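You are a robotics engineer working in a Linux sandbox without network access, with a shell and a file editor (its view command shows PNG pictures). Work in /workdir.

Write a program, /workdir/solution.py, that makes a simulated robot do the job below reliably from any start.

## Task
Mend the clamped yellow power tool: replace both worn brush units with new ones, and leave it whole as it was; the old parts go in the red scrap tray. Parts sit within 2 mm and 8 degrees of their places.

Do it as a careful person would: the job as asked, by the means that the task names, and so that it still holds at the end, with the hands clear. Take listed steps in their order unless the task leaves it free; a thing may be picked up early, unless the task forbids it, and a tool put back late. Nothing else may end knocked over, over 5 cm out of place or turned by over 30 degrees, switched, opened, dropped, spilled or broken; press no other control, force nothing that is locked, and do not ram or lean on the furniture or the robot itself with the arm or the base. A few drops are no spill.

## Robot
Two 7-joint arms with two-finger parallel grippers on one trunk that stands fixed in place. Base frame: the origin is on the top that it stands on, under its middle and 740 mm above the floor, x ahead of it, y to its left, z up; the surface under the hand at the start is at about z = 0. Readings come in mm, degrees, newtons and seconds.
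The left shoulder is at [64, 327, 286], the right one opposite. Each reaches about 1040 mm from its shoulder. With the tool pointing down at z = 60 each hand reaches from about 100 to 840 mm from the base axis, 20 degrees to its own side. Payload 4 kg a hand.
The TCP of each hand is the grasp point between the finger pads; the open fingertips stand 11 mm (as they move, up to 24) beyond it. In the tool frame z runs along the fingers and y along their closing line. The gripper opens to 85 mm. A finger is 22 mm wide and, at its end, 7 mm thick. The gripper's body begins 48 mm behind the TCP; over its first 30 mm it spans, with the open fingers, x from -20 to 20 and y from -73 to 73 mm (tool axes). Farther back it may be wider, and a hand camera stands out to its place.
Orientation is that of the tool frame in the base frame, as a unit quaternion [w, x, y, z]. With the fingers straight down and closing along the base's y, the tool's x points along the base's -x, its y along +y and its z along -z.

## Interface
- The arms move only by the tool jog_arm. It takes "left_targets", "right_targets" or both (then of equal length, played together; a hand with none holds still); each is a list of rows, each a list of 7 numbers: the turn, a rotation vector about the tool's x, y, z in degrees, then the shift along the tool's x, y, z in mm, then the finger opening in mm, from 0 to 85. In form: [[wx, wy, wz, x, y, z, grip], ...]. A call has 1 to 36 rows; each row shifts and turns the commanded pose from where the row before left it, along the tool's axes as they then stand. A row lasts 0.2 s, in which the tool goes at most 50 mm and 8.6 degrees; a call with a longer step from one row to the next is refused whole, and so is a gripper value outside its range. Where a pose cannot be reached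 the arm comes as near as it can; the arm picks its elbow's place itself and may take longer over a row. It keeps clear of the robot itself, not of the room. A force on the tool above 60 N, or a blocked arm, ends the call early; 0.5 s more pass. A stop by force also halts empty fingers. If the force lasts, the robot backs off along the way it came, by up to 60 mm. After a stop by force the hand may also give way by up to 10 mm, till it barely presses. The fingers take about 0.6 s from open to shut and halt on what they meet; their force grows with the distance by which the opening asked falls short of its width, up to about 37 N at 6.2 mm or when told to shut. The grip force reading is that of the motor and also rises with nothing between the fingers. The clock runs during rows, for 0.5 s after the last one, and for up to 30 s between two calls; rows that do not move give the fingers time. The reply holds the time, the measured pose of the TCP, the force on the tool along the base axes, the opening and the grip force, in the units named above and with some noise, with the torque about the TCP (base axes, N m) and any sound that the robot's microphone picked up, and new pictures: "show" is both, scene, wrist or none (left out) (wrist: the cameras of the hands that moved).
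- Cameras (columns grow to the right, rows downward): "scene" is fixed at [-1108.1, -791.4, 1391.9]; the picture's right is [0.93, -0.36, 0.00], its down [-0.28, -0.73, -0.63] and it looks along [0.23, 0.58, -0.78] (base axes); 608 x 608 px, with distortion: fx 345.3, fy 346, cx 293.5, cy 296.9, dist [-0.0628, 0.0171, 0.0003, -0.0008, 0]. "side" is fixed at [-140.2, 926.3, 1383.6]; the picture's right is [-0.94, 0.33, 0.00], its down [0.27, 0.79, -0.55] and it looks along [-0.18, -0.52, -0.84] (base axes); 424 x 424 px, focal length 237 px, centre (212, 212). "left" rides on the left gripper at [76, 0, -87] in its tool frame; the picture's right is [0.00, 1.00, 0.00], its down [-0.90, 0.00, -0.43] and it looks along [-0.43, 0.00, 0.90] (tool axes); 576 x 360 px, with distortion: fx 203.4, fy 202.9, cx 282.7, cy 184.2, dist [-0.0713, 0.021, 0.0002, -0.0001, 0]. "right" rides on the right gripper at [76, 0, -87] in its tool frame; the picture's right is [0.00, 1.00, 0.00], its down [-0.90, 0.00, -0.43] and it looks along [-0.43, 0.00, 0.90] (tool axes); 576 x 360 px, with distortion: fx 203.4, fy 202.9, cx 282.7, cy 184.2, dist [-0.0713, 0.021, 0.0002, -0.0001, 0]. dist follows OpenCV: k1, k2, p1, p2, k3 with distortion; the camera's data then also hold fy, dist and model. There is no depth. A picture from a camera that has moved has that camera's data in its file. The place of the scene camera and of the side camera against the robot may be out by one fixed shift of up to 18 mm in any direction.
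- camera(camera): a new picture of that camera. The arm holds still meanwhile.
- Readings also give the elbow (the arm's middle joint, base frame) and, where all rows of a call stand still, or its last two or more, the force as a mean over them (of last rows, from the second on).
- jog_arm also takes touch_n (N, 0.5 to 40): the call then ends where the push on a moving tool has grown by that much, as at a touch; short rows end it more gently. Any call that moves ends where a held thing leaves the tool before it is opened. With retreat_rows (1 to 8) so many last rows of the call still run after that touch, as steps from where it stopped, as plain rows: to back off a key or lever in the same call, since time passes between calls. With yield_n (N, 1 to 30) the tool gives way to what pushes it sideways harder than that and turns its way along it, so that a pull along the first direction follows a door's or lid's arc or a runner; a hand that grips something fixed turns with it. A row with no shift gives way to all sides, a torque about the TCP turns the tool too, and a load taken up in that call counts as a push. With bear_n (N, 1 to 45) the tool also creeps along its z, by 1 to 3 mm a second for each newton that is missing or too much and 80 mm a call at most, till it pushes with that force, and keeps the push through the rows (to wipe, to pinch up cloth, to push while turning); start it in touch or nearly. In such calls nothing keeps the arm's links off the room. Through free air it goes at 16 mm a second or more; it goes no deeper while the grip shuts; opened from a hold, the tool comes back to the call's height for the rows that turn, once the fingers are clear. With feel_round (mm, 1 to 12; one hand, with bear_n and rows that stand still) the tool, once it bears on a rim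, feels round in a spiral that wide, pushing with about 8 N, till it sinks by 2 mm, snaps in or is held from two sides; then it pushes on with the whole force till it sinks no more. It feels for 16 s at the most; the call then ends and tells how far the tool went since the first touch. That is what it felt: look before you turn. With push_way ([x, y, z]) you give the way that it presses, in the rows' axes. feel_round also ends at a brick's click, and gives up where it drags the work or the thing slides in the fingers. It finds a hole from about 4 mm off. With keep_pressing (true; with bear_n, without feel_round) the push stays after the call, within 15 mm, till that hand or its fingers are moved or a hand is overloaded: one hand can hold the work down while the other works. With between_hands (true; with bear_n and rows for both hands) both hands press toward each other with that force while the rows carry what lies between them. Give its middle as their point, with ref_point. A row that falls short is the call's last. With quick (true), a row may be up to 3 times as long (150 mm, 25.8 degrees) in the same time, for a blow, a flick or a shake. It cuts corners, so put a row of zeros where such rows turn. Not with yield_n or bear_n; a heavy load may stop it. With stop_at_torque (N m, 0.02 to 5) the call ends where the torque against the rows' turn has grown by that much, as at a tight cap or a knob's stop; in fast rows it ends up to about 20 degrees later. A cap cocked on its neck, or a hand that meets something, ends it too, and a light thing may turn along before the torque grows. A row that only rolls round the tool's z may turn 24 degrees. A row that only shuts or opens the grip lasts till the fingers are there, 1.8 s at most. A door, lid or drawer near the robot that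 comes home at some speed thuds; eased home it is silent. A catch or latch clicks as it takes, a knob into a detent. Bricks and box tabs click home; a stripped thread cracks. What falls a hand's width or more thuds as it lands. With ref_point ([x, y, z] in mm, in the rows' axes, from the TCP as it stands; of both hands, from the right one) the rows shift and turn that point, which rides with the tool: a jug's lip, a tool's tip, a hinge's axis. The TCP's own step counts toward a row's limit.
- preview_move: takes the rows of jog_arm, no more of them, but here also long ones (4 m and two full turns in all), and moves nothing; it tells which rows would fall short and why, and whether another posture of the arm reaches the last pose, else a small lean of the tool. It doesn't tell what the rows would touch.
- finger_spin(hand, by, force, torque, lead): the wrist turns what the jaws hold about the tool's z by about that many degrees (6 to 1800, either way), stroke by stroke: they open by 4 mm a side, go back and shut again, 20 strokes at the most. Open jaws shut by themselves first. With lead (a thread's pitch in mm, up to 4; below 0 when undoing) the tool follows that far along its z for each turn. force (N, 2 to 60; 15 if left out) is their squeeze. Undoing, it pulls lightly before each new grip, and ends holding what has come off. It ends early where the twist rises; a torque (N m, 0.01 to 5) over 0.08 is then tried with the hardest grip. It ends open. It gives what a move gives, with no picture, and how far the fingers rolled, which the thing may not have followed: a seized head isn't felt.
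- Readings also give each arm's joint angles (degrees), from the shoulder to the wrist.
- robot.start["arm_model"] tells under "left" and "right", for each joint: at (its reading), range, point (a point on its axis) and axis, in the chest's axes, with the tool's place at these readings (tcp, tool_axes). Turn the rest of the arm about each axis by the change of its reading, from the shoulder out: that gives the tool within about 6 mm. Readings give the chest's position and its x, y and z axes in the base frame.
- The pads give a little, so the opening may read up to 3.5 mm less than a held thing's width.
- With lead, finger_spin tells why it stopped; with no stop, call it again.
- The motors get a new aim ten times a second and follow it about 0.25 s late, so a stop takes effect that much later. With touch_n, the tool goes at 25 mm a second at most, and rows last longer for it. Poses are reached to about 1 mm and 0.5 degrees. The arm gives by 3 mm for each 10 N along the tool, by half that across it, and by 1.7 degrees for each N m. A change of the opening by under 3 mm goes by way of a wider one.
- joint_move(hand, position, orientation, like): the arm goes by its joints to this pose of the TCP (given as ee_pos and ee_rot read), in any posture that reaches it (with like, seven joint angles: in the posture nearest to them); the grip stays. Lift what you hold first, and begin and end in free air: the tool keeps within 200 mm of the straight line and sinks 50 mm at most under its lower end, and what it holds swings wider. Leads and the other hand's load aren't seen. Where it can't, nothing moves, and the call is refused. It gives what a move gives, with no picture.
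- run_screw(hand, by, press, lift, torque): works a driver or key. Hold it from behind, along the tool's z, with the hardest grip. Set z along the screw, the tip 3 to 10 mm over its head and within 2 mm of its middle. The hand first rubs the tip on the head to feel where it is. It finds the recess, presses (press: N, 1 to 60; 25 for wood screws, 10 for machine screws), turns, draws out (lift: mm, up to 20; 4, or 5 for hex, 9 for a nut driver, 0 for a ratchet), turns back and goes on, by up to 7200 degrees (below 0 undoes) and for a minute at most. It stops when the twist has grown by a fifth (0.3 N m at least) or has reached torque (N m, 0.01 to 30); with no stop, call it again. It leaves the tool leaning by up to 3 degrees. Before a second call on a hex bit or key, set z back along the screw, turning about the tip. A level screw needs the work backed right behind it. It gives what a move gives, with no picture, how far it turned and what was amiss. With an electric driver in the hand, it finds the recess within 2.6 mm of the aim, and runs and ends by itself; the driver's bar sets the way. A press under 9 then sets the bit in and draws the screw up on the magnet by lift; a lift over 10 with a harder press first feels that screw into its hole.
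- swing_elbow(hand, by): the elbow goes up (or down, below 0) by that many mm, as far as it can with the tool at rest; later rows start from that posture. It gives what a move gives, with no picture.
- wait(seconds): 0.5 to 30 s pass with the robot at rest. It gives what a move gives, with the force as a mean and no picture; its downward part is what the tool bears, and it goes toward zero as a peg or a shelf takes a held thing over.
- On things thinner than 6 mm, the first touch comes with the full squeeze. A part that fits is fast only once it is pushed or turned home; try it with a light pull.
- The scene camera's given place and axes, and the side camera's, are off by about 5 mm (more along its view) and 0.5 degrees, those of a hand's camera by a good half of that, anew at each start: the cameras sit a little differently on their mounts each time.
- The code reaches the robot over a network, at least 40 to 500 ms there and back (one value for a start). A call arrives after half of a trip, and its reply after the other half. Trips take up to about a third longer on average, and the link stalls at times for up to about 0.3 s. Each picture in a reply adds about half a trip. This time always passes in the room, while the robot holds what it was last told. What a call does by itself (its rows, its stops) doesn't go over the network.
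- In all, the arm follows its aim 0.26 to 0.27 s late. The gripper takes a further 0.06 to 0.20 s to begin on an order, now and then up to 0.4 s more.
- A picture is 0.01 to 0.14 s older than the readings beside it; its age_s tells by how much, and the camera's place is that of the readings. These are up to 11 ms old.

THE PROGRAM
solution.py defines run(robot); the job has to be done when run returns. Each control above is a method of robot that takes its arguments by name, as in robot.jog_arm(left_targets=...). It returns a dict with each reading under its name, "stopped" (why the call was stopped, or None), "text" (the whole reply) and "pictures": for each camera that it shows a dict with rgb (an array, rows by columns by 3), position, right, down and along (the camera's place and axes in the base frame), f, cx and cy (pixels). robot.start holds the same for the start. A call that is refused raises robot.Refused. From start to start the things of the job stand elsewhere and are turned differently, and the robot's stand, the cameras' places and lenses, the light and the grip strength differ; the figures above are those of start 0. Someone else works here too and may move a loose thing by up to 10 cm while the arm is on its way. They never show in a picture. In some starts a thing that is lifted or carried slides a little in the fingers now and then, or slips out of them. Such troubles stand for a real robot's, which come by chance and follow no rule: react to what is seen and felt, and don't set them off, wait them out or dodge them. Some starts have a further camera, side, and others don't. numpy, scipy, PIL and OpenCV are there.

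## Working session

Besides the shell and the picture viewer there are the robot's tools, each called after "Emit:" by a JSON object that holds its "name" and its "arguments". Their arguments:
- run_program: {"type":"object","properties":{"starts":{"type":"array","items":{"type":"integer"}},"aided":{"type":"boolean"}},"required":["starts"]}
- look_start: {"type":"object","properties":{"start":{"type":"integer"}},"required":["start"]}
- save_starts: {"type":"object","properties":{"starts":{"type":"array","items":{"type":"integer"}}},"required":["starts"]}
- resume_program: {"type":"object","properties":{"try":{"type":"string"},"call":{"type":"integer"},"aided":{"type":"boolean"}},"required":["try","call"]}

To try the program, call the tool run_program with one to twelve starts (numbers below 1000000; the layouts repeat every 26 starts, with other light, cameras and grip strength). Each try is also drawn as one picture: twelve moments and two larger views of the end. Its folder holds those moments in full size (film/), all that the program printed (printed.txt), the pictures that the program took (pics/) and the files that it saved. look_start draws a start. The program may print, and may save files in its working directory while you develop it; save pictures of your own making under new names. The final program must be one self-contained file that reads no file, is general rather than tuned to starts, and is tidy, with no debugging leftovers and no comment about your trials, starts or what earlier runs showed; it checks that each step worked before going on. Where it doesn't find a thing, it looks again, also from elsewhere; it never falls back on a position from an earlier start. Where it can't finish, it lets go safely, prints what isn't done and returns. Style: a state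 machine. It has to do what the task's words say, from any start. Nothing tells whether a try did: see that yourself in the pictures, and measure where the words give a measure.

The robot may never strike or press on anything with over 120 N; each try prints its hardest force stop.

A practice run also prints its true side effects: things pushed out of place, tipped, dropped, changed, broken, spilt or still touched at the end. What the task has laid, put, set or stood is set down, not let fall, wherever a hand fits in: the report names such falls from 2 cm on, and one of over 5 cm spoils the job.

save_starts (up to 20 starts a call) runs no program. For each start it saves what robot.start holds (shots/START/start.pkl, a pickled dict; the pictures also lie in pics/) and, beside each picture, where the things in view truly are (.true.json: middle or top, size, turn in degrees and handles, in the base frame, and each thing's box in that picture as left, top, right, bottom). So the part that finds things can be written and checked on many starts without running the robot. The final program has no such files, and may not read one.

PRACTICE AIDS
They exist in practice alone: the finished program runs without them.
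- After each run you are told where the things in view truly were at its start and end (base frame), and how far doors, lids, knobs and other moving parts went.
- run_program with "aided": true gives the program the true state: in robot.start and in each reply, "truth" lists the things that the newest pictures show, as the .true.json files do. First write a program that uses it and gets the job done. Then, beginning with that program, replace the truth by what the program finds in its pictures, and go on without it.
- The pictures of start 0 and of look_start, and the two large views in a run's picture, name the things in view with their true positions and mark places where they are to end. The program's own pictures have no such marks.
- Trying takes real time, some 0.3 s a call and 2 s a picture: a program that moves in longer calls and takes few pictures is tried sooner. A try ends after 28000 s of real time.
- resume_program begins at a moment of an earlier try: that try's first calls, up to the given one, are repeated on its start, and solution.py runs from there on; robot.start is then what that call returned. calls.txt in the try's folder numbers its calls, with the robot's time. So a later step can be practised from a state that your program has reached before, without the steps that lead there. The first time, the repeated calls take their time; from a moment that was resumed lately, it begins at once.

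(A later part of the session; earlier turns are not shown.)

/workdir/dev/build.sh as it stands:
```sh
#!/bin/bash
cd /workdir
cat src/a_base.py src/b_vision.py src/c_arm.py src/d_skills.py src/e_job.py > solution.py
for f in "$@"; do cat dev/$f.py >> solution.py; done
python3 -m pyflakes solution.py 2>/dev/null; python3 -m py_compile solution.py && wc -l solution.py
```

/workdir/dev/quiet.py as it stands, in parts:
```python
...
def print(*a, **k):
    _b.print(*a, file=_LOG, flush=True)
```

```bash
cd /workdir && awk '/== fetch_unit/{n++} n>=1' runs/046_start377782/log.txt | cut -c1-260 | head -130; echo; awk '/== seat_unit/{n++} n>=2' runs/046_start410015/log.txt | cut -c1-230 | head -14
```

```text
== fetch_unit cover=parked ['empty', 'empty'] scrapped=2 real 304 tail[[318,-348]] new [[-2,228],[1,184]] scra[[32,-212]]
      previews refused 1 right hand would fall short: row 16, 17, 18, 19 (row 16: the arm would meet the other arm; short by 7.0 mm and 2.0 degrees; no clear posture reaches the last po
   #111 t213 n17  [  9.2 201.8 149.7] yaw 177.6 z[ 0.26  0.26 -0.93] f [0.7, 1.0, -0.1] open 32.2 0.1  
   #112 t216 n12 {'touch_n': 8} [  7.5 200.4  96. ] yaw 177.8 z[ 0.26  0.26 -0.93] f [-0.1, -0.6, 0.0] open 32.2 0.0  
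   look 17 | new  [4.0, 184.0, 17.0] y-84.0 t0 | new  [-1.0, 228.0, 17.0] y-76.0 t0 | tail [315.0, -348.0, 12.0] y-180.0 t0 | red  [31.0, -210.0, 11.0] y-93.0 t0
      match new brush unit 0.81 [  7.7 181.6  24.5] yaw 180.0 z[0. 0. 1.] | 0.80 [  1.9 228.5  24.5] yaw -165.0 z[0. 0. 1.]
   #115 t225 n7  [ 11.4 181.6  96.8] yaw -179.9 z[ 0.01  0.01 -1.  ] f [-0.3, -0.7, -0.5] open 32.2 0.2  
   #116 t227 n9 {'touch_n': 8} [ 10.6 180.9  60.2] yaw -179.9 z[ 0. -0. -1.] f [-0.3, -0.2, 0.0] open 32.2 0.0  
   look 18 | new  [4.0, 184.0, 17.0] y-84.0 t0 | new  [-1.0, 228.0, 17.0] y-76.0 t0 | tail [315.0, -348.0, 12.0] y-180.0 t0 | red  [31.0, -210.0, 11.0] y-93.0 t0
      match new brush unit 0.77 [  6.8 183.9  24.5] yaw 180.0 z[0. 0. 1.]
      fit 2v [  4.5 184.3  29.5] yaw -173.7 z[0. 0. 1.] q 0.82 moved [ 2.3 -0.4  5. ]
   #118 t233 n3  [  7.2 185.   64.8] yaw -173.8 z[ 0.  0. -1.] f [-0.3, -0.3, -0.1] open 32.2 0.0  
   #119 t235 n6 {'touch_n': 4} [  6.3 185.6  45.1] yaw -173.9 z[ 0.  0. -1.] f [-0.1, 0.7, 0.6] open 32.2 0.0  
   look 19 | new  [4.0, 184.0, 17.0] y-84.0 t0 | new  [-1.0, 228.0, 17.0] y-76.0 t0 | tail [315.0, -348.0, 12.0] y-180.0 t0 | red  [31.0, -210.0, 11.0] y-93.0 t0
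      fit 1v [  4.7 184.1  29.5] yaw -173.8 z[0. 0. 1.] q 0.72 moved [-0.2  0.2  0. ]
   #121 t237 n3  [  6.4 185.8  44.9] yaw -173.3 z[ 0.  0. -1.] f [0.4, 0.6, 0.6] open 16.2 23.5  
   #122 t238 n2  [  6.3 185.8  44.9] yaw -173.3 z[ 0.  0. -1.] f [0.0, 0.0, 0.8] open 16.2 23.8  
   #123 t240 n5  [  5.9 185.4  58.9] yaw -173.3 z[ 0.  0. -1.] f [1.0, 0.2, 0.0] open 16.2 24.1  
== seat_unit cover=parked ['empty', 'empty'] scrapped=2 real 352 tail[[318,-348]] new [[1,228]] scra[[32,-212]]
   #125 t243 n8  [  7.4 185.9 169.9] yaw -173.3 z[ 0.  0. -1.] f [-0.6, 0.4, -0.5] open 16.2 23.8  
   #126 t246 n12  [172.2  17.5 169.8] yaw -179.9 z[-0.  0. -1.] f [0.3, -0.3, -0.2] open 16.2 23.5  
   #127 t249 n12 {'touch_n': 8} [171.4  16.6 117.8] yaw -179.9 z[-0.  0. -1.] f [0.5, -0.3, -0.5] open 16.2 23.8  
   look 20 | new  [169.0, 16.0, 89.0] y-90.0 t0 | tail [315.0, -348.0, 12.0] y-180.0 t0 | worn [53.0, -216.0, 17.0] y-92.0 t0 | red  [31.0, -210.0, 11.0] y-93.0 t0
      fit 1v [169.4  16.6 102.7] yaw -179.9 z[ 0.   -0.02  1.  ] q 0.85 moved [-0.   0.   0.5]
   #129 t252 n5  [172.1  16.2 100.8] yaw -179.9 z[-0. -0. -1.] f [0.0, 0.4, 0.0] open 16.2 23.7  
   #130 t254 n10 {'touch_n': 6} [171.6  17.1  95.8] yaw -179.9 z[-0.  0. -1.] f [-0.5, -0.3, 0.2] open 16.2 23.1 stopped in row 6 (right hand): the force 
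   #131 t255 n2  [171.7  17.3  98. ] yaw -179.9 z[-0.  0. -1.] f [-0.3, 0.1, 0.0] open 16.2 24.3  
   #132 t264 n4 {'bear_n': 10, 'feel_round': 4} [170.2  15.8  87. ] yaw -179.9 z[ 0.02  0.04 -1.  ] f [-0.6, 0.6, 0.8] open 16.2 23.7 stopped in row 4 (right hand): it sank a 
   #133 t267 n6 {'touch_n': 10} [169.9  15.8  87. ] yaw -179.8 z[ 0.02  0.04 -1.  ] f [0.4, 0.1, 2.3] open 16.2 24.4 stopped in row 6 (right hand): the force 
   #134 t268 n3  [170.   14.8  86.8] yaw -179.8 z[ 0.02  0.04 -1.  ] f [0.5, 0.6, 0.1] open 27.9 0.0  
   #135 t270 n4  [169.7  15.1 101.3] yaw -179.8 z[ 0.02  0.04 -1.  ] f [-0.4, 0.3, -0.5] open 27.9 0.1  
== press_unit cover=parked ['loose', 'empty'] scrapped=2 real 397 tail[[318,-348]] new [[1,228]] scra[[32,-212]]
   #137 t272 n5  [170.8  14.  125.5] yaw -179.9 z[ 0.02  0.04 -1.  ] f [-0.5, -0.1, 0.2] open 27.9 0.1  
   #138 t274 n3  [170.7  13.9 125.4] yaw -179.9 z[ 0.02  0.04 -1.  ] f [-0.7, -0.6, -1.2] open 0.1 18.6  
   #139 t275 n4  [172.9  17.2 125.7] yaw -179.8 z[-0.  0. -1.] f [0.4, 0.0, 0.1] open 0.1 18.6  
   #140 t277 n6 {'touch_n': 8} [171.2  17.3 105.4] yaw 179.7 z[ 0.  0. -1.] f [-0.4, 0.4, -0.2] open 0.1 18.5  
   #141 t280 n13 {'touch_n': 12} [171.6  17.7  94.9] yaw 179.8 z[ 0.  0. -1.] f [-1.2, 0.1, 1.4] open 0.1 19.2 stopped in row 12 (right hand): the forc 
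   #142 t282 n4  [172.1  16.1 109.8] yaw 179.7 z[ 0.  0. -1.] f [0.7, -0.1, -0.1] open 0.1 18.8  
      proud -0.12
== check_pockets cover=parked ['new', 'empty'] scrapped=2 real 411 tail[[318,-348]] new [[1,228]] scra[[32,-212]]
   #144 t284 n6  [171.   17.4 149.7] yaw 179.7 z[ 0.  0. -1.] f [0.1, -0.7, -1.2] open 0.1 19.0  
   #145 t288 n16  [151.2 -30.2 150.2] yaw 90.4 z[ 0. -0. -1.] f [0.8, 0.1, 0.6] open 0.1 18.8  
   look 21 | new  [168.0, 17.0, 59.0] y-90.0 t0 | tail [315.0, -348.0, 12.0] y-180.0 t0 | red  [31.0, -210.0, 11.0] y-93.0 t0
      content new
      content empty
== fetch_unit cover=parked ['new', 'empty'] scrapped=2 real 420 tail[[318,-348]] new [[1,228]] scra[[32,-212]]
      previews refused 1 right hand would fall short: row 17, 18, 19 (row 17: the arm would meet the other arm; short by 17.0 mm and 6.0 degrees; no clear posture reaches the last pose 
   #149 t290 n2  [151.2 -30.2 151.2] yaw 90.4 z[ 0. -0. -1.] f [-1.0, 0.6, -0.7] open 0.1 18.9  
   #150 t294 n16  [  8.5 202.5 151.4] yaw 177.8 z[ 0.26  0.26 -0.93] f [1.0, 0.3, 0.1] open 0.1 18.7  
   #151 t298 n13 {'touch_n': 8} [  8.5 201.3  97. ] yaw 177.8 z[ 0.27  0.26 -0.93] f [0.4, -0.4, -0.1] open 0.1 19.6  
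   look 22 | new  [-1.0, 228.0, 17.0] y-76.0 t0 | tail [315.0, -348.0, 12.0] y-180.0 t0 | red  [31.0, -210.0, 11.0] y-93.0 t0
      match new brush unit 0.80 [  1.9 228.5  24.5] yaw -165.0 z[0. 0. 1.]
   #154 t304 n3  [  8.6 201.4  97. ] yaw 177.8 z[ 0.27  0.26 -0.93] f [-1.1, -0.1, -0.3] open 32.1 0.1  
   #155 t306 n8  [  4.  229.1  96.6] yaw -165.1 z[ 0.    0.01 -1.  ] f [-0.6, 0.9, -0.4] open 32.1 0.1  
   #156 t309 n9 {'touch_n': 8} [  3.8 229.8  61.1] yaw -164.9 z[ 0. -0. -1.] f [-1.2, 0.2, 0.3] open 32.1 0.1  
   look 23 | new  [11.0, 193.0, 17.0] y-75.0 t0 | tail [315.0, -348.0, 12.0] y-180.0 t0 | red  [31.0, -210.0, 11.0] y-93.0 t0
      match new brush unit 
== fetch_unit cover=parked ['new', 'empty'] scrapped=2 real 450 tail[[318,-348]] new [[1,228]] scra[[32,-212]]
   #159 t314 n6  [  3.5 230.3  94.2] yaw -165.1 z[ 0. -0. -1.] f [-1.2, 0.0, 0.3] open 32.1 0.0  
   #160 t316 n7  [ 19.3 229.4  94.7] yaw -172.1 z[ 0. -0. -1.] f [-0.1, 0.3, 0.7] open 32.1 0.1  
   #161 t317 n4  [  3.9 228.2  94.3] yaw -164.8 z[-0.01 -0.   -1.  ] f [0.0, -0.6, 0.5] open 32.1 0.0  
      previews refused 1 right hand would fall short: row 8, 9, 10, 11, 12, 13, 14, 15, 16, 17, 18, 19 (row 8: the arm would meet the other arm; short by 4.0 mm and 2.0 degrees; no clea
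   #164 t320 n8  [  3.4 228.5 212.5] yaw -164.8 z[-0.01 -0.   -1.  ] f [0.2, 0.0, 0.3] open 32.1 0.0  
   #165 t323 n9  [-24.2 167.6 213.7] yaw 178.0 z[ 0.26  0.27 -0.93] f [0.2, -0.5, 0.5] open 32.1 0.1  
   look 24 | new  [168.0, 17.0, 59.0] y-90.0 t0 | new  [11.0, 193.0, 17.0] y-75.0 t0 | tail [315.0, -348.0, 12.0] y-180.0 t0 | red  [31.0, -210.0, 11.0] y-93.0 t0
      scan new brush unit 0.76 [ 13. 194.] | 0.58 [176. 103.] | 0.53 [133. 162.]
      suggested new brush unit [ 12. 194.]
   #168 t330 n8  [ 48.2 192.8 214.1] yaw 179.9 z[-0.  0. -1.] f [0.5, -0.3, -0.5] open 32.1 0.0  
   #169 t336 n25 {'touch_n': 8} [ 47.7 192.3  94.7] yaw 180.0 z[-0.  0. -1.] f [0.3, 1.4, -0.6] open 32.1 0.0  
   look 25 | new  [168.0, 17.0, 59.0] y-90.0 t0 | new  [11.0, 193.0, 17.0] y-75.0 t0 | tail [315.0, -348.0, 12.0] y-180.0 t0 | red  [31.0, -210.0, 11.0] y-93.0 t0
      match new brush unit 0.84 [ 13.1 193.2  24.5] yaw -165.0 z[0. 0. 1.]
   #172 t344 n7  [ 15.7 194.   93.9] yaw -164.9 z[ 0. -0. -1.] f [0.2, -0.5, 0.5] open 32.1 0.2  
   #173 t346 n9 {'touch_n': 8} [ 16.  193.3  61.1] yaw -164.9 z[ 0. -0. -1.] f [0.1, -1.3, 0.1] open 32.1 0.0  
   look 26 | new  [168.0, 17.0, 59.0] y-90.0 t0 | new  [11.0, 193.0, 17.0] y-75.0 t0 | tail [315.0, -348.0, 12.0] y-180.0 t0 | red  [31.0, -210.0, 11.0] y-93.0 t0
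      match new brush unit 0.81 [ 14.8 193.5  24.5] yaw -170.0 z[0. 0. 1.]
      fit 2v [ 11.5 193.3  30. ] yaw -165.0 z[0. 0. 1.] q 0.83 moved [ 3.3 -0.4  5.5]
   #175 t352 n3  [ 13.5 194.2  66.3] yaw -164.9 z[ 0.  0. -1.] f [-0.2, -0.1, 0.5] open 32.1 0.1  
   #176 t354 n6 {'touch_n': 4} [ 15.3 192.5  44.9] yaw -164.9 z[-0.01 -0.   -1.  ] f [0.5, 0.8, 1.0] open 32.1 0.0  
   look 27 | new  [11.0, 193.0, 17.0] y-75.0 t0 | tail [315.0, -348.0, 12.0] y-180.0 t0 | red  [31.0, -210.0, 11.0] y-93.0 t0
      fit 1v [ 11.2 193.3  30. ] yaw -165.5 z[0. 0. 1.] q 0.78 moved [ 0.3 -0.   0. ]
   #178 t356 n3  [ 15.3 192.6  45.4] yaw -164.9 z[-0.01  0.   -1.  ] f [0.0, -0.2, -0.4] open 16.3 22.1  
   #179 t358 n2  [ 15.3 192.6  45.4] yaw -164.9 z[-0.  0. -1.] f [0.0, 0.6, 0.9] open 16.3 21.6  
   #180 t359 n5  [ 15.1 193.   60.2] yaw -164.9 z[-0.01  0.   -1.  ] f [0.2, -0.5, 0.1] open 16.3 22.6  
== seat_unit cover=parked ['new', 'empty'] scrapped=2 real 514 tail[[318,-348]] scra[[32,-212]]
      previews refused 2 right hand would fall short: row 15, 16, 17, 18, 19 (row 15: joint 6, 7 at its end (1 is at the shoulder); short by 6.0 mm and 5.0 degrees; another posture of t
   #184 t362 n7  [ 14.1 194.3 140. ] yaw -164.9 z[-0.  0. -1.] f [-0.5, 0.3, 0.5] open 16.3 22.1  
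   #185 t369 n29  [126.8  15.8 139.6] yaw 0.1 z[ 0.  0. -1.] f [0.2, -0.9, -0.8] open 16.3 21.4  
   #186 t371 n6 {'touch_n': 8} [129.4  16.8 117.6] yaw -0.5 z[ 0. -0. -1.] f [0.5, 0.1, -0.6] open 16.3 21.6  
   look 28 | new  [168.0, 17.0, 59.0] y-90.0 t0 | new  [133.0, 17.0, 89.0] y91.0 t0 | tail [315.0, -348.0, 12.0] y-180.0 t0 | worn [53.0, -216.0, 17.0] y-92.0 t0 | worn [22.0, -217.0, 17.0] y89.0 t0 | red  [31.0, -210.0, 11.0] y-93.0 t0
      fit 1v [132.8  16.8 102.6] yaw -0.5 z[0.   0.01 1.  ] q 0.66 moved [-0.   0.  -0.1]
   #188 t373 n5  [128.4  16.9 100.1] yaw -0.5 z[ 0. -0. -1.] f [-0.2, 0.0, 0.0] open 16.3 22.1  
   #189 t375 n10 {'touch_n': 6} [128.9  17.   96.9] yaw -0.1 z[ 0.01  0.   -1.  ] f [1.3, -0.6, 0.4] open 16.3 22.4 stopped in row 5 (right hand): the force 
   #190 t377 n2  [127.7  17.8  98.4] yaw -0.1 z[ 0.  0. -1.] f [0.0, 0.1, 0.5] open 16.3 21.7  
   #191 t394 n4 {'bear_n': 10, 'feel_round': 4} [126.6  15.6  95.9] yaw 0.2 z[ 0.01  0.02 -1.  ] f [5.0, 4.3, 6.4] open 16.3 21.7  
   #192 t396 n5  [122.7  11.3 107.3] yaw 0.2 z[ 0.  0. -1.] f [0.6, -0.6, -0.2] open 16.3 22.0  
== set_aside cover=parked ['new', 'empty'] scrapped=2 real 561 tail[[318,-348]] scra[[32,-212]]
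   #194 t398 n5  [124.2  10.7 139.4] yaw 0.2 z[ 0.  0. -1.] f [0.4, 0.2, -0.2] open 16.3 21.8  
   #195 t403 n20  [ 409.5 -418.8  139.5] yaw 0.2 z[ 0.  0. -1.] f [-0.7, -0.6, 0.1] open 16.3 22.1  
   #196 t407 n17 {'touch_n': 8} [ 409.4 -420.7   62.1] yaw 0.2 z[ 0.  0. -1.] f [0.0, 0.5, -0.9] open 16.3 21.4  
   #197 t410 n16 {'touch_n': 3} [ 409.  -419.7   40.6] yaw 0.2 z[ 0.  0. -1.] f [0.2, -0.2, 1.0] open 16.3 21.6 stopped in row 9 (right hand): the force 
   #198 t411 n3  [ 410.  -419.8   40.8] yaw 0.2 z[ 0.  0. -1.] f [0.7, 0.9, -0.5] open 31.9 0.1  
   #199 t413 n6  [ 410.7 -420.1   70.7] yaw 0.2 z[ 0.  0. -1.] f [-0.7, -0.6, -0.6] open 31.9 0.1  
== fetch_unit cover=parked ['new', 'empty'] scrapped=2 real 579 tail[[318,-348]] new [[414,-420]] scra[[32,-212]]
   #201 t416 n6  [ 409.4 -419.6  110.7] yaw 0.2 z[ 0.  0. -1.] f [-0.3, 1.1, -0.5] open 31.9 0.1  
   #202 t422 n27  [ 449.1 -418.5  111.1] yaw 179.8 z[ 0. -0. -1.] f [0.0, 0.2, 0.1] open 31.9 0.0  
   #203 t424 n5 {'touch_n': 8} [ 448.4 -420.7   95.4] yaw 179.8 z[ 0. -0. -1.] f [-0.5, 0.0, 0.6] open 31.9 0.1  
   look 29 | new  [411.0, -420.0, 13.0] y90.0 t0 | tail [315.0, -348.0, 12.0] y-180.0 t0
      match new brush unit 0.85 [ 408.4 -419.9   24.5] yaw 0.0 z[0. 0. 1.]
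   #206 t430 n4  [ 448.5 -420.2  110. ] yaw 179.8 z[ 0. -0. -1.] f [0.9, -0.4, 0.5] open 31.9 0.1  
   #207 t432 n3  [ 448.5 -420.2  110. ] yaw 179.8 z[ 0. -0. -1.] f [-0.1, 0.1, 0.3] open 31.9 0.1  
   #208 t438 n27  [ 405.5 -420.   111.4] yaw 0.3 z[-0.  0. -1.] f [-0.4, 1.1, -0.4] open 31.9 0.0  
   #209 t441 n12 {'touch_n': 8} [ 406.4 -419.5   60.6] yaw -0.1 z[-0.  0. -1.] f [0.1, 0.2, 0.3] open 31.9 0.1  
   look 30 | new  [411.0, -420.0, 13.0] y90.0 t0 | tail [315.0, -348.0, 12.0] y-180.0 t0
      match new brush unit 0.68 [ 409.3 -419.2   24.5] yaw 0.0 z[0. 0. 1.]
      fit 2v [ 408.8 -419.5   24.5] yaw 0.5 z[0. 0. 1.] q 0.80 moved [-0.5 -0.3 -0. ]
   #211 t447 n6 {'touch_n': 4} [ 406.  -419.2   40.4] yaw 0.5 z[-0.  0. -1.] f [0.0, -0.2, -0.2] open 31.9 0.0  
   look 31 | new  [411.0, -420.0, 13.0] y90.0 t0 | tail [315.0, -348.0, 12.0] y-180.0 t0
      fit 1v [ 408.7 -419.4   24.5] yaw 0.8 z[0. 0. 1.] q 0.82 moved [-0.1  0.1  0. ]
   #213 t450 n3  [ 406.1 -419.4   40.5] yaw 0.5 z[-0.  0. -1.] f [-0.9, 0.5, -0.3] open 15.6 23.6  
   #214 t451 n2  [ 406.1 -419.4   40.5] yaw 0.5 z[-0.  0. -1.] f [0.0, -0.6, 0.1] open 15.6 23.9  
   #215 t453 n5  [ 406.  -418.2   53.8] yaw 0.5 z[-0.  0. -1.] f [-0.9, -0.2, -0.7] open 15.6 23.4  
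== seat_unit cover=parked ['new', 'empty'] scrapped=2 real 628 tail[[318,-348]] scra[[32,-212]]
   #217 t455 n7  [ 406.6 -419.8  146.4] yaw 0.5 z[-0.  0. -1.] f [0.4, 0.1, 0.5] open 15.6 23.8  
   #218 t460 n19  [130.   16.7 145.3] yaw 0.3 z[ 0. -0. -1.] f [0.0, 0.1, 0.5] open 15.6 23.9  
   #219 t462 n7 {'touch_n': 8} [130.   17.1 117.6] yaw -0.3 z[ 0. -0. -1.] f [0.8, 0.6, 0.6] open 15.6 24.8  
   look 32 | new  [168.0, 17.0, 59.0] y-90.0 t0 | new  [134.0, 17.0, 90.0] y90.0 t0 | tail [315.0, -348.0, 12.0] y-180.0 t0 | worn [53.0, -216.0, 17.0] y-92.0 t0 | worn [22.0, -217.0, 17.0] y89.0 t0 | red  [31.0, -210.0, 11.0] y-93.0 t0
      fit 1v [132.8  17.  101.8] yaw -0.3 z[-0.    0.02  1.  ] q 0.69 moved [0.  0.  0.1]
   #221 t464 n5  [130.3  16.  101.9] yaw -0.2 z[ 0. -0. -1.] f [-0.6, 1.0, 0.0] open 15.6 23.9  
   #222 t467 n10 {'touch_n': 6} [129.   16.8  86.4] yaw -0.2 z[ 0. -0. -1.] f [-1.8, 0.3, 0.9] open 15.6 23.7 stopped in row 10 (right hand): the forc 
   #223 t469 n6 {'touch_n': 10} [129.9  17.2  86.6] yaw -0.2 z[-0. -0. -1.] f [-1.5, 0.5, 0.6] open 15.6 24.4 stopped in row 6 (right hand): the force 

== seat_unit cover=parked ['new', 'empty'] scrapped=2 real 452 tail[[318,-324]] scra[[29,-208]]
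   #164 t299 n8  [ 21.5 225.4 157.4] yaw 169.8 z[ 0.03  0.17 -0.98] f [0.6, 0.4, 0.2] open 16.8 19.9  
   #165 t305 n26  [130.1  16.3 163.3] yaw 0.5 z[ 0.  0. -1.] f [0.4, 0.0, 0.0] open 16.8 19.9  
   #166 t308 n11 {'touch_n': 8} [130.   15.8 118.9] yaw 0.0 z[ 0. -0. -1.] f [-0.5, 0.0, 0.5] open 16.8 19.8  
   look 25 | new  [169.0, 17.0, 59.0] y-90.0 t0 | new  [134.0, 17.0, 90.0] y90.0 t10 | tail [315.0, -324.0, 12.0] y-180.0 t0 | worn [50.0, -212.0, 17.0] y-92.0 t0 | worn [18.0, -214.0, 17.0] y90.0 t0 | red  [31.0, -210.0, 11.0] y-
      fit 1v [132.6  15.8 103.2] yaw 0.0 z[ 0.   -0.15  0.99] q 0.67 moved [0.  0.  0.4]
   #168 t310 n5  [129.8  18.5 101.2] yaw 0.0 z[ 0.   -0.15 -0.99] f [0.1, -1.1, -0.2] open 16.8 20.2  
   #169 t312 n10 {'touch_n': 6} [130.4  19.4  98.1] yaw 0.0 z[ 0.   -0.15 -0.99] f [-0.3, 1.6, -0.5] open 16.4 20.5 stopped in row 5 (right hand): the force 
   #170 t313 n2  [130.4  19.   99.3] yaw 0.0 z[ 0.   -0.15 -0.99] f [1.0, -0.7, 0.0] open 16.4 19.9  
   #171 t331 n4 {'bear_n': 10, 'feel_round': 4} [129.6  20.9  85.5] yaw 0.4 z[ 0.01 -0.14 -0.99] f [2.2, 1.6, 6.0] open 16.4 19.5  
   #172 t333 n6 {'touch_n': 10} [129.4  20.7  85.7] yaw 0.4 z[ 0.01 -0.14 -0.99] f [1.3, 2.4, 0.0] open 16.4 19.3 stopped in row 6 (right hand): the force 
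   #173 t335 n3  [127.9  18.9  85.3] yaw 0.3 z[ 0.   -0.15 -0.99] f [1.1, 0.0, -0.5] open 28.2 0.1  
   #174 t336 n4  [128.2  22.  100.3] yaw 0.3 z[ 0.   -0.15 -0.99] f [0.3, 0.1, -0.1] open 28.2 0.0  
== press_unit cover=parked ['new', 'loose'] scrapped=2 real 502 tail[[318,-324]] scra[[29,-208]]
```

```bash
cd /workdir && cat > dev/seatstats.py <<'EOF'
import sys, glob, re, numpy as np
def v(s): return np.array([float(x) for x in s.replace(',', ' ').split()])
rows=[]
for f in [f for p in sys.argv[1:] for f in sorted(glob.glob(p+'/log.txt'))]:
    st=''; home=None; last=None; ep=None
    for l in open(f):
        if l.startswith('=='):
            st=l.split()[1]
            if ep and 'touch' in ep: rows.append(ep)
            ep=dict(tag=f.split('/')[1], feel=False) if st=='seat_unit' else None
            continue
        if st=='survey' and (m:=re.search(r'fit \dv \[(.*?)\] yaw (\S+)',l)): home=v(m[1]); hy=float(m[2])
        if m:=re.search(r"#\d+ t\d+ n\d+ (\{.*\})? ?\[(.*?)\] yaw (\S+) z\[(.*?)\] f \[(.*?)\]",l):
            last=v(m[2]); force=v(m[5])
            if ep is not None and 'fit' in ep:
                o=m[1] or ''
                if "'touch_n': 6" in o: ep['touch']=last; ep['f6']=force
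                elif 'feel_round' in o: ep['feel']=True; ep['after']=last
                elif "'touch_n': 10" in o: ep['end']=last; ep['f10']=force
                elif 'touch' not in ep: ep['pre']=last
        if ep is not None and (m:=re.search(r'fit 1v \[(.*?)\] yaw (\S+) z\[(.*?)\]',l)) and home is not None:
            ep['fit']=v(m[1]); ep['tool']=last; ep['home']=home; ep['hy']=hy; ep['z']=v(m[3])
out=[]
for e in rows:
    a=np.radians(e['hy']); X=np.array([np.cos(a),np.sin(a),0]); Y=np.array([-np.sin(a),np.cos(a),0])
    side=np.sign((e['fit']-e['home'])@Y)
    P=e['home']+11.3*X+18.5*side*Y
    def off(t): d=e['fit']+(t-e['tool'])-P; return np.array([d@Y*side, d@X])
    if abs(e['z'][1])>0.06: continue
    o=off(e['touch']); pre=off(e.get('pre',e['tool']))
    fin=off(e['end']) if 'end' in e else np.full(2,np.nan)
    fo=np.array([e['f10']@Y*side, e['f10']@X]) if 'end' in e else np.full(2,np.nan)
    out.append((side,e['feel'],*pre,*o,*fin,*fo))
    if e['feel']: print(e['tag'], int(side), 'pre',pre.round(1),'touch',o.round(1),'z',e['touch'][2],'after',off(e['after']).round(1),'end',fin.round(1))
out=np.array(out,float)
np.set_printoptions(precision=2, suppress=True)
for s in (-1,1):
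    k=out[(out[:,0]==s)&(out[:,1]==0)]
    print('side',s,'n',len(k),'misses',int(((out[:,0]==s)&(out[:,1]==1)).sum()),'\n mean pre/touch/end/force',np.nanmean(k[:,2:],0),'\n sd',np.nanstd(k[:,2:],0),'\n min',np.nanmin(k[:,2:],0),'\n max',np.nanmax(k[:,2:],0))
EOF
python3 dev/seatstats.py 'runs/02[0-9]*' 'runs/03*' 'runs/04*'
cat > solution.py <<'EOF'
def run(robot):
    print(robot.start.get('stopped'))
    print(robot.start.get('text'))
EOF
```

```text
023_start10 -1 pre [-0.5  0.5] touch [0.1 0.6] z 97.1 after [1.1 0.6] end [1.  0.6]
023_start20 -1 pre [0.1 0.7] touch [0.2 0.3] z 96.4 after [-1.1 -1.3] end [-1.1 -1.2]
023_start21 1 pre [-0.5  0.9] touch [0.7 0.7] z 98.6 after [ 5.2 -0.4] end [nan nan]
023_start7 1 pre [-1.  -0.1] touch [-0.1  0.4] z 97.8 after [0.1 0.4] end [0.  0.5]
023_start9 1 pre [0.1 0.2] touch [0.6 0.5] z 99.6 after [ 1.6 -0.7] end [ 1.9 -0.6]
024_start15 -1 pre [-1.   0.4] touch [-0.5  0.5] z 98.6 after [ 1.5 -0.8] end [ 1.3 -0.3]
024_start15 1 pre [0.1 0.4] touch [ 0.1 -0.6] z 96.8 after [ 0.9 -1.5] end [ 0.8 -1.3]
024_start23 -1 pre [ 0.1 -0.1] touch [-0.4  0.3] z 97.4 after [-0.5 -0. ] end [-0.5  0.1]
024_start25 1 pre [-0.3  0.6] touch [-0.5  0.4] z 96.5 after [-0.3  0.6] end [-0.3  0.6]
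027_start14 -1 pre [0.  0.5] touch [0.4 0.3] z 96.1 after [1.1 0.8] end [1.4 0.7]
027_start14 1 pre [0.6 0.7] touch [0.3 0.6] z 96.9 after [1.  0.8] end [1.  0.7]
028_start8 1 pre [-0.6  0.7] touch [-0.4  0.5] z 96.6 after [0.1 0.7] end [0.1 0.7]
030_start2 -1 pre [ 0.2 -0.7] touch [0.2 0.8] z 95.4 after [ 2. -1.] end [ 2. -1.]
031_start22 -1 pre [ 0.1 -0.9] touch [0.7 0. ] z 95.4 after [ 2.  -0.6] end [ 2.  -0.5]
036_start1044 -1 pre [ 0.6 -0.2] touch [-0.6  0.3] z 98.1 after [-0.7 -0. ] end [-0.8 -0. ]
040_start77003 -1 pre [0.4 0. ] touch [-0.6  0. ] z 97.3 after [-1.5 -0.9] end [-1.8 -0.9]
044_start225558 1 pre [-0.3  0.5] touch [-0.1  0.5] z 96.8 after [-0.1 -0.4] end [ 0.2 -0.3]
044_start236669 -1 pre [ 0.9 -0.2] touch [0.3 0.1] z 99.7 after [2.2 0.7] end [nan nan]
044_start247780 -1 pre [-0.   0.2] touch [-0.4 -0.3] z 95.0 after [-0.1 -0.1] end [-0.2 -0.1]
044_start271113 -1 pre [-0.7 -0.2] touch [0.7 0.1] z 97.8 after [-0.2 -0.7] end [-0.8 -0.9]
046_start377782 -1 pre [ 0.7 -0.7] touch [0.2 0.2] z 95.8 after [-1.2 -1.1] end [-1.5 -1.1]
046_start377782 1 pre [ 0.6 -0. ] touch [0.1 0.1] z 96.9 after [ 2.4 -1.3] end [nan nan]
side -1 n 71 misses 13 
 mean pre/touch/end/force [-0.   -0.12  0.06  0.07  0.06  0.12 -0.11 -0.25] 
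 sd [0.54 0.5  0.35 0.27 0.33 0.24 0.56 0.61] 
 min [-1.36 -1.57 -0.96 -0.6  -0.86 -0.6  -1.4  -1.9 ] 
 max [1.04 1.   0.9  0.6  0.8  0.5  1.2  1.  ]
side 1 n 66 misses 9 
 mean pre/touch/end/force [ 0.1  -0.09  0.12  0.04  0.07  0.18  0.18 -0.26] 
 sd [0.45 0.54 0.31 0.31 0.31 0.33 0.57 0.69] 
 min [-0.78 -1.73 -0.5  -0.6  -0.5  -0.6  -0.9  -4.1 ] 
 max [1.22 1.17 1.02 0.9  1.02 1.4  1.5  0.6 ]
```

Emit:
{"name": "resume_program", "arguments": {"try": "045_start410015", "call": 166}}

```text
start 410015: the program ran to its end; ended at 292 s after 0 calls; force stops 0; side effects: new unit is still touched; picture: runs/047_start410015/film.png
truly, at the start (base frame, mm): tail cover middle [151.0, 5.0, 68.0], turned -90.0 degrees; scrap tray top [31.0, -210.0, 4.0], turned -93.0 degrees; grinder leaflet middle [447.0, 124.0, 133.0], turned -90.0 degrees; loose mains plug middle [427.0, -160.0, 12.0], turned -90.0 degrees; motor leaflet middle [435.0, 830.0, 133.0], turned -90.0 degrees; stator middle [208.0, 645.0, 33.0], turned -90.0 degrees; black mains lead middle [377.0, -194.0, 8.0]
truly, at the end (base frame, mm): new brush unit middle [19.0, 230.0, 128.0], turned -101.0 degrees; tail cover middle [315.0, -323.0, 12.0], turned -180.0 degrees; scrap tray top [31.0, -210.0, 4.0], turned -93.0 degrees; spares tray middle [13.0, 209.0, 4.0], turned -104.0 degrees; fan cowl middle [96.0, 525.0, 21.0], turned -90.0 degrees; motor leaflet middle [435.0, 830.0, 133.0], turned -90.0 degrees; stator middle [208.0, 645.0, 33.0], turned -90.0 degrees; grinder leaflet middle [447.0, 124.0, 133.0], turned -90.0 degrees
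None
time: 291.9
left_ee_pos: [404.7, 578.1, 369.2]
left_ee_rot: [0.0, 0.0, 1.0, 0.0]
left_force: [-0.1, -0.5, 0.8]
left_wrist_torque: [0.0, 0.01, -0.02]
left_opening: 85.5
left_grasp_force: 0.2
left_joint angles: [-12.3, 16.2, 33.1, 78.1, -8.8, 88.3, -135.3]
left_elbow: [176.2, 363.2, 689.9]
right_ee_pos: [22.3, 224.7, 155.8]
right_ee_rot: [0.011, 0.094, 0.992, 0.088]
right_force: [0.1, -0.1, 0.4]
right_wrist_torque: [-0.02, 0.0, 0.03]
right_opening: 16.4
right_grasp_force: 19.9
right_joint angles: [80.9, 37.4, -24.0, 87.3, 23.7, 50.5, 55.8]
right_elbow: [107.3, -80.4, 622.3]
right hand out of reach, approached as far as the arm can: row 6 (row 6: the arm would meet the other arm; short by 3.0 mm and 0.0 degrees)
right joints allow a turn about the tool's z of: [10.0, -140.0]
chest position: [0.0, -0.0, 285.7]
chest axes: [[1.0, 0.0, 0.0], [0.0, 1.0, 0.0], [0.0, 0.0, 1.0]]
```

```bash
cd /workdir && dev/build.sh && cmp solution.py tmp/solution_045.py && echo same
```

```text
1219 solution.py
same
```

Emit:
{"name": "run_program", "arguments": {"starts": [500006,500033,500060,500087,500114,500141,500168,500195,500222,500249,500276,500303]}}

```text
start 500006: the program ran to its end; ended at 399 s after 224 calls; force stops 0; side effects: none; picture: runs/048_start500006/film.png
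truly, at the start (base frame, mm): tail cover middle [151.0, 5.0, 68.0], turned -90.0 degrees; scrap tray top [31.0, -210.0, 4.0], turned -93.0 degrees; grinder leaflet middle [421.0, 223.0, 133.0], turned -103.0 degrees; loose mains plug middle [427.0, -160.0, 12.0], turned -90.0 degrees; black mains lead middle [377.0, -194.0, 8.0]
truly, at the end (base frame, mm): tail cover middle [151.0, 5.0, 68.0], turned -90.0 degrees; worn brush unit middle [53.0, -214.0, 17.0], turned -93.0 degrees; worn brush unit middle [21.0, -214.0, 17.0], turned 89.0 degrees; scrap tray top [31.0, -210.0, 4.0], turned -93.0 degrees; grinder leaflet middle [421.0, 223.0, 133.0], turned -103.0 degrees; spares tray middle [29.0, 146.0, 4.0], turned -76.0 degrees; black mains lead middle [377.0, -194.0, 8.0]; loose mains plug middle [427.0, -160.0, 12.0], turned -90.0 degrees; red scrap tray middle [31.0, -210.0, 11.0], turned -93.0 degrees
Done: both brush units are new, the worn ones are in the scrap tray and the cover is shut.

start 500033: the program ran to its end; ended at 521 s after 337 calls; force stops 0; side effects: none; picture: runs/048_start500033/film.png
truly, at the start (base frame, mm): tail cover middle [151.0, 5.0, 68.0], turned -90.0 degrees; scrap tray top [31.0, -210.0, 4.0], turned -93.0 degrees; grinder leaflet middle [439.0, 181.0, 133.0], turned -102.0 degrees; loose mains plug middle [427.0, -160.0, 12.0], turned -90.0 degrees; black mains lead middle [377.0, -194.0, 8.0]
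truly, at the end (base frame, mm): tail cover middle [151.0, 5.0, 68.0], turned -90.0 degrees; worn brush unit middle [57.0, -217.0, 17.0], turned -81.0 degrees; worn brush unit middle [32.0, -212.0, 11.0], turned 65.0 degrees; scrap tray top [31.0, -210.0, 4.0], turned -93.0 degrees; grinder leaflet middle [439.0, 181.0, 133.0], turned -102.0 degrees; black mains lead middle [377.0, -194.0, 8.0]; loose mains plug middle [427.0, -160.0, 12.0], turned -90.0 degrees; spares tray middle [22.0, 187.0, 4.0], turned -74.0 degrees; red scrap tray middle [31.0, -210.0, 11.0], turned -93.0 degrees
pull_unit: the worn brush unit has left the fingers
seat_unit: the new brush unit has left the fingers
Done: both brush units are new, the worn ones are in the scrap tray and the cover is shut.

start 500060: the program ran to its end; ended at 559 s after 301 calls; force stops 0; side effects: none; picture: runs/048_start500060/film.png
truly, at the start (base frame, mm): tail cover middle [151.0, 5.0, 68.0], turned -90.0 degrees; scrap tray top [31.0, -210.0, 4.0], turned -93.0 degrees; grinder leaflet middle [343.0, 188.0, 133.0], turned -87.0 degrees; stator middle [208.0, 645.0, 33.0], turned -90.0 degrees; loose mains plug middle [427.0, -160.0, 12.0], turned -90.0 degrees; motor leaflet middle [435.0, 830.0, 133.0], turned -90.0 degrees; black mains lead middle [377.0, -194.0, 8.0]; fan cowl middle [96.0, 525.0, 21.0], turned -90.0 degrees
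truly, at the end (base frame, mm): new brush unit middle [412.0, -397.0, 13.0], turned -90.0 degrees; tail cover middle [317.0, -325.0, 12.0], turned -180.0 degrees; worn brush unit middle [168.0, 17.0, 59.0], turned -90.0 degrees; worn brush unit middle [55.0, -215.0, 17.0], turned 82.0 degrees; scrap tray top [31.0, -210.0, 4.0], turned -93.0 degrees; grinder leaflet middle [343.0, 188.0, 133.0], turned -87.0 degrees; stator middle [208.0, 645.0, 33.0], turned -90.0 degrees; black mains lead middle [380.0, -181.0, 8.0]; loose mains plug middle [427.0, -159.0, 12.0], turned -76.0 degrees; motor leaflet middle [435.0, 830.0, 133.0], turned -90.0 degrees; fan cowl middle [96.0, 525.0, 21.0], turned -90.0 degrees; spares tray middle [3.0, 206.0, 4.0], turned -80.0 degrees; red scrap tray middle [31.0, -210.0, 11.0], turned -93.0 degrees
gather_unit: the fingers did not get hold of the worn brush unit
gather_unit: the fingers did not get hold of the worn brush unit
gather_unit: the fingers did not get hold of the worn brush unit
gather_unit: the fingers did not get hold of the worn brush unit
gather_unit: the fingers did not get hold of the worn brush unit
gather_unit: no worn brush unit is to be seen
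pull_unit: the worn brush unit has left the fingers
seat_unit: the arm was held up on its way
seat_unit: the arm was held up on its way
seat_unit: the arm was held up on its way
Not done: 1 worn unit(s) not in the scrap tray; 2 new unit(s) not seated; the cover is not shut

start 500087: the program ran to its end; ended at 398 s after 222 calls; force stops 0; side effects: none; picture: runs/048_start500087/film.png
truly, at the start (base frame, mm): tail cover middle [151.0, 5.0, 68.0], turned -90.0 degrees; scrap tray top [31.0, -210.0, 4.0], turned -93.0 degrees; grinder leaflet middle [472.0, 106.0, 133.0], turned -97.0 degrees; loose mains plug middle [428.0, -160.0, 12.0], turned -90.0 degrees; black mains lead middle [377.0, -194.0, 8.0]; motor leaflet middle [435.0, 830.0, 133.0], turned -90.0 degrees; stator middle [208.0, 646.0, 33.0], turned -90.0 degrees
truly, at the end (base frame, mm): tail cover middle [151.0, 5.0, 68.0], turned -90.0 degrees; worn brush unit middle [55.0, -216.0, 17.0], turned -93.0 degrees; scrap tray top [31.0, -210.0, 4.0], turned -93.0 degrees; grinder leaflet middle [472.0, 106.0, 133.0], turned -97.0 degrees; motor leaflet middle [435.0, 830.0, 133.0], turned -90.0 degrees; stator middle [208.0, 646.0, 33.0], turned -90.0 degrees; black mains lead middle [377.0, -194.0, 8.0]; loose mains plug middle [428.0, -160.0, 12.0], turned -90.0 degrees; spares tray middle [23.0, 178.0, 4.0], turned -85.0 degrees; red scrap tray middle [31.0, -210.0, 11.0], turned -93.0 degrees
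Done: both brush units are new, the worn ones are in the scrap tray and the cover is shut.

start 500114: the program ran to its end; ended at 387 s after 223 calls; force stops 0; side effects: none; picture: runs/048_start500114/film.png
truly, at the start (base frame, mm): tail cover middle [151.0, 5.0, 68.0], turned -90.0 degrees; scrap tray top [31.0, -210.0, 4.0], turned -93.0 degrees; grinder leaflet middle [425.0, 165.0, 133.0], turned -102.0 degrees; loose mains plug middle [428.0, -160.0, 12.0], turned -90.0 degrees; black mains lead middle [377.0, -194.0, 8.0]
truly, at the end (base frame, mm): tail cover middle [151.0, 5.0, 68.0], turned -90.0 degrees; worn brush unit middle [55.0, -218.0, 17.0], turned -92.0 degrees; worn brush unit middle [22.0, -218.0, 17.0], turned 87.0 degrees; scrap tray top [31.0, -210.0, 4.0], turned -93.0 degrees; grinder leaflet middle [425.0, 165.0, 133.0], turned -102.0 degrees; spares tray middle [10.0, 127.0, 4.0], turned -75.0 degrees; black mains lead middle [377.0, -194.0, 8.0]; loose mains plug middle [428.0, -160.0, 12.0], turned -90.0 degrees; red scrap tray middle [31.0, -210.0, 11.0], turned -93.0 degrees
Done: both brush units are new, the worn ones are in the scrap tray and the cover is shut.

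start 500141: the program ran to its end; ended at 412 s after 241 calls; force stops 0; side effects: none; picture: runs/048_start500141/film.png
truly, at the start (base frame, mm): tail cover middle [151.0, 5.0, 68.0], turned -90.0 degrees; scrap tray top [31.0, -210.0, 4.0], turned -93.0 degrees; grinder leaflet middle [398.0, 238.0, 133.0], turned -96.0 degrees; stator middle [208.0, 645.0, 33.0], turned -90.0 degrees; fan cowl middle [96.0, 525.0, 21.0], turned -90.0 degrees; loose mains plug middle [427.0, -160.0, 12.0], turned -90.0 degrees; motor leaflet middle [435.0, 830.0, 133.0], turned -90.0 degrees; black mains lead middle [377.0, -194.0, 8.0]
truly, at the end (base frame, mm): tail cover middle [199.0, -45.0, 20.0], turned -128.0 degrees; worn brush unit middle [168.0, 17.0, 59.0], turned -90.0 degrees; worn brush unit middle [134.0, 17.0, 59.0], turned 90.0 degrees; scrap tray top [31.0, -210.0, 4.0], turned -93.0 degrees; grinder leaflet middle [398.0, 238.0, 133.0], turned -96.0 degrees; stator middle [208.0, 645.0, 33.0], turned -90.0 degrees; fan cowl middle [96.0, 525.0, 21.0], turned -90.0 degrees; black mains lead middle [377.0, -194.0, 8.0]; loose mains plug middle [427.0, -160.0, 12.0], turned -90.0 degrees; motor leaflet middle [435.0, 830.0, 133.0], turned -90.0 degrees; spares tray middle [8.0, 199.0, 4.0], turned -79.0 degrees; red scrap tray middle [31.0, -210.0, 11.0], turned -93.0 degrees
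set_aside: the tail cover has left the fingers
set_aside: the tail cover has left the fingers
fetch_cover: the hand met something on its way down
fetch_cover: no tail cover is to be seen
fetch_cover: the hand met something on its way down
fetch_cover: no tail cover is to be seen
fetch_cover: no tail cover is to be seen
Not done: 2 worn unit(s) not in the scrap tray; 2 new unit(s) not seated; the cover is not shut

start 500168: the program ran to its end; ended at 443 s after 222 calls; force stops 0; side effects: none; picture: runs/048_start500168/film.png
truly, at the start (base frame, mm): tail cover middle [151.0, 5.0, 68.0], turned -90.0 degrees; scrap tray top [31.0, -210.0, 4.0], turned -93.0 degrees; grinder leaflet middle [367.0, 96.0, 133.0], turned -90.0 degrees; loose mains plug middle [427.0, -160.0, 12.0], turned -90.0 degrees; black mains lead middle [377.0, -194.0, 8.0]; stator middle [208.0, 645.0, 33.0], turned -90.0 degrees; fan cowl middle [96.0, 525.0, 21.0], turned -90.0 degrees
truly, at the end (base frame, mm): tail cover middle [151.0, 5.0, 68.0], turned -90.0 degrees; worn brush unit middle [50.0, -219.0, 17.0], turned -92.0 degrees; worn brush unit middle [20.0, -217.0, 17.0], turned 81.0 degrees; scrap tray top [31.0, -210.0, 4.0], turned -93.0 degrees; grinder leaflet middle [367.0, 96.0, 133.0], turned -90.0 degrees; spares tray middle [21.0, 137.0, 4.0], turned -66.0 degrees; black mains lead middle [377.0, -194.0, 8.0]; loose mains plug middle [427.0, -160.0, 12.0], turned -90.0 degrees; stator middle [208.0, 645.0, 33.0], turned -90.0 degrees; red scrap tray middle [31.0, -210.0, 11.0], turned -93.0 degrees; fan cowl middle [96.0, 525.0, 21.0], turned -90.0 degrees
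Done: both brush units are new, the worn ones are in the scrap tray and the cover is shut.

start 500195: the program ran to its end; ended at 418 s after 224 calls; force stops 0; side effects: none; picture: runs/048_start500195/film.png
truly, at the start (base frame, mm): tail cover middle [151.0, 5.0, 68.0], turned -90.0 degrees; scrap tray top [31.0, -210.0, 4.0], turned -93.0 degrees; grinder leaflet middle [401.0, 116.0, 133.0], turned -71.0 degrees; loose mains plug middle [427.0, -160.0, 12.0], turned -90.0 degrees; black mains lead middle [377.0, -194.0, 8.0]
truly, at the end (base frame, mm): tail cover middle [151.0, 5.0, 68.0], turned -90.0 degrees; worn brush unit middle [53.0, -217.0, 17.0], turned -93.0 degrees; worn brush unit middle [23.0, -217.0, 17.0], turned 89.0 degrees; scrap tray top [31.0, -210.0, 4.0], turned -93.0 degrees; grinder leaflet middle [401.0, 116.0, 133.0], turned -71.0 degrees; spares tray middle [6.0, 142.0, 4.0], turned -96.0 degrees; black mains lead middle [377.0, -194.0, 8.0]; loose mains plug middle [427.0, -160.0, 12.0], turned -90.0 degrees; red scrap tray middle [31.0, -210.0, 11.0], turned -93.0 degrees
Done: both brush units are new, the worn ones are in the scrap tray and the cover is shut.

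start 500222: the program ran to its end; ended at 443 s after 226 calls; force stops 0; side effects: none; picture: runs/048_start500222/film.png
truly, at the start (base frame, mm): tail cover middle [151.0, 5.0, 68.0], turned -90.0 degrees; scrap tray top [31.0, -210.0, 4.0], turned -93.0 degrees; grinder leaflet middle [434.0, 112.0, 133.0], turned -81.0 degrees; loose mains plug middle [428.0, -160.0, 12.0], turned -90.0 degrees; black mains lead middle [377.0, -194.0, 8.0]; stator middle [208.0, 646.0, 33.0], turned -90.0 degrees; motor leaflet middle [435.0, 830.0, 133.0], turned -90.0 degrees; fan cowl middle [96.0, 525.0, 21.0], turned -90.0 degrees
truly, at the end (base frame, mm): tail cover middle [151.0, 5.0, 68.0], turned -90.0 degrees; worn brush unit middle [54.0, -212.0, 17.0], turned -92.0 degrees; worn brush unit middle [23.0, -212.0, 17.0], turned 86.0 degrees; scrap tray top [31.0, -210.0, 4.0], turned -93.0 degrees; grinder leaflet middle [434.0, 112.0, 133.0], turned -81.0 degrees; stator middle [208.0, 646.0, 33.0], turned -90.0 degrees; black mains lead middle [377.0, -194.0, 8.0]; loose mains plug middle [428.0, -160.0, 12.0], turned -90.0 degrees; spares tray middle [12.0, 197.0, 4.0], turned -59.0 degrees; motor leaflet middle [435.0, 830.0, 133.0], turned -90.0 degrees; fan cowl middle [96.0, 525.0, 21.0], turned -90.0 degrees; red scrap tray middle [31.0, -210.0, 11.0], turned -93.0 degrees
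Done: both brush units are new, the worn ones are in the scrap tray and the cover is shut.

start 500249: the program ran to its end; ended at 381 s after 223 calls; force stops 0; side effects: none; picture: runs/048_start500249/film.png
truly, at the start (base frame, mm): tail cover middle [151.0, 5.0, 68.0], turned -90.0 degrees; scrap tray top [31.0, -210.0, 4.0], turned -93.0 degrees; grinder leaflet middle [452.0, 107.0, 133.0], turned -97.0 degrees; loose mains plug middle [427.0, -160.0, 12.0], turned -90.0 degrees; black mains lead middle [377.0, -194.0, 8.0]
truly, at the end (base frame, mm): tail cover middle [151.0, 5.0, 68.0], turned -90.0 degrees; worn brush unit middle [55.0, -215.0, 17.0], turned -92.0 degrees; worn brush unit middle [24.0, -216.0, 17.0], turned 86.0 degrees; scrap tray top [31.0, -210.0, 4.0], turned -93.0 degrees; grinder leaflet middle [452.0, 107.0, 133.0], turned -97.0 degrees; black mains lead middle [377.0, -194.0, 8.0]; loose mains plug middle [427.0, -160.0, 12.0], turned -90.0 degrees; spares tray middle [9.0, 158.0, 4.0], turned -105.0 degrees; red scrap tray middle [31.0, -210.0, 11.0], turned -93.0 degrees
Done: both brush units are new, the worn ones are in the scrap tray and the cover is shut.

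start 500276: the program ran to its end; ended at 442 s after 220 calls; force stops 0; side effects: none; picture: runs/048_start500276/film.png
truly, at the start (base frame, mm): tail cover middle [151.0, 5.0, 68.0], turned -90.0 degrees; scrap tray top [31.0, -210.0, 4.0], turned -93.0 degrees; grinder leaflet middle [448.0, 230.0, 133.0], turned -96.0 degrees; loose mains plug middle [427.0, -160.0, 12.0], turned -90.0 degrees; black mains lead middle [377.0, -194.0, 8.0]; motor leaflet middle [435.0, 830.0, 133.0], turned -90.0 degrees; stator middle [208.0, 645.0, 33.0], turned -90.0 degrees
truly, at the end (base frame, mm): tail cover middle [151.0, 5.0, 68.0], turned -90.0 degrees; worn brush unit middle [51.0, -213.0, 17.0], turned -92.0 degrees; worn brush unit middle [21.0, -215.0, 17.0], turned 86.0 degrees; scrap tray top [31.0, -210.0, 4.0], turned -93.0 degrees; grinder leaflet middle [448.0, 230.0, 133.0], turned -96.0 degrees; black mains lead middle [377.0, -194.0, 8.0]; motor leaflet middle [435.0, 830.0, 133.0], turned -90.0 degrees; loose mains plug middle [427.0, -160.0, 12.0], turned -90.0 degrees; stator middle [208.0, 645.0, 33.0], turned -90.0 degrees; spares tray middle [5.0, 198.0, 4.0], turned -109.0 degrees; red scrap tray middle [31.0, -210.0, 11.0], turned -93.0 degrees
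Done: both brush units are new, the worn ones are in the scrap tray and the cover is shut.

start 500303: the program ran to its end; ended at 390 s after 223 calls; force stops 0; side effects: none; picture: runs/048_start500303/film.png
truly, at the start (base frame, mm): tail cover middle [151.0, 5.0, 68.0], turned -90.0 degrees; scrap tray top [31.0, -210.0, 4.0], turned -93.0 degrees; grinder leaflet middle [353.0, 226.0, 133.0], turned -84.0 degrees; loose mains plug middle [427.0, -160.0, 12.0], turned -90.0 degrees; black mains lead middle [377.0, -194.0, 8.0]
truly, at the end (base frame, mm): tail cover middle [151.0, 5.0, 68.0], turned -90.0 degrees; worn brush unit middle [51.0, -212.0, 17.0], turned -92.0 degrees; worn brush unit middle [20.0, -221.0, 17.0], turned 77.0 degrees; scrap tray top [31.0, -210.0, 4.0], turned -93.0 degrees; grinder leaflet middle [353.0, 226.0, 133.0], turned -84.0 degrees; spares tray middle [25.0, 173.0, 4.0], turned -80.0 degrees; black mains lead middle [377.0, -194.0, 8.0]; loose mains plug middle [427.0, -160.0, 12.0], turned -90.0 degrees; red scrap tray middle [31.0, -210.0, 11.0], turned -93.0 degrees
Done: both brush units are new, the worn ones are in the scrap tray and the cover is shut.
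```

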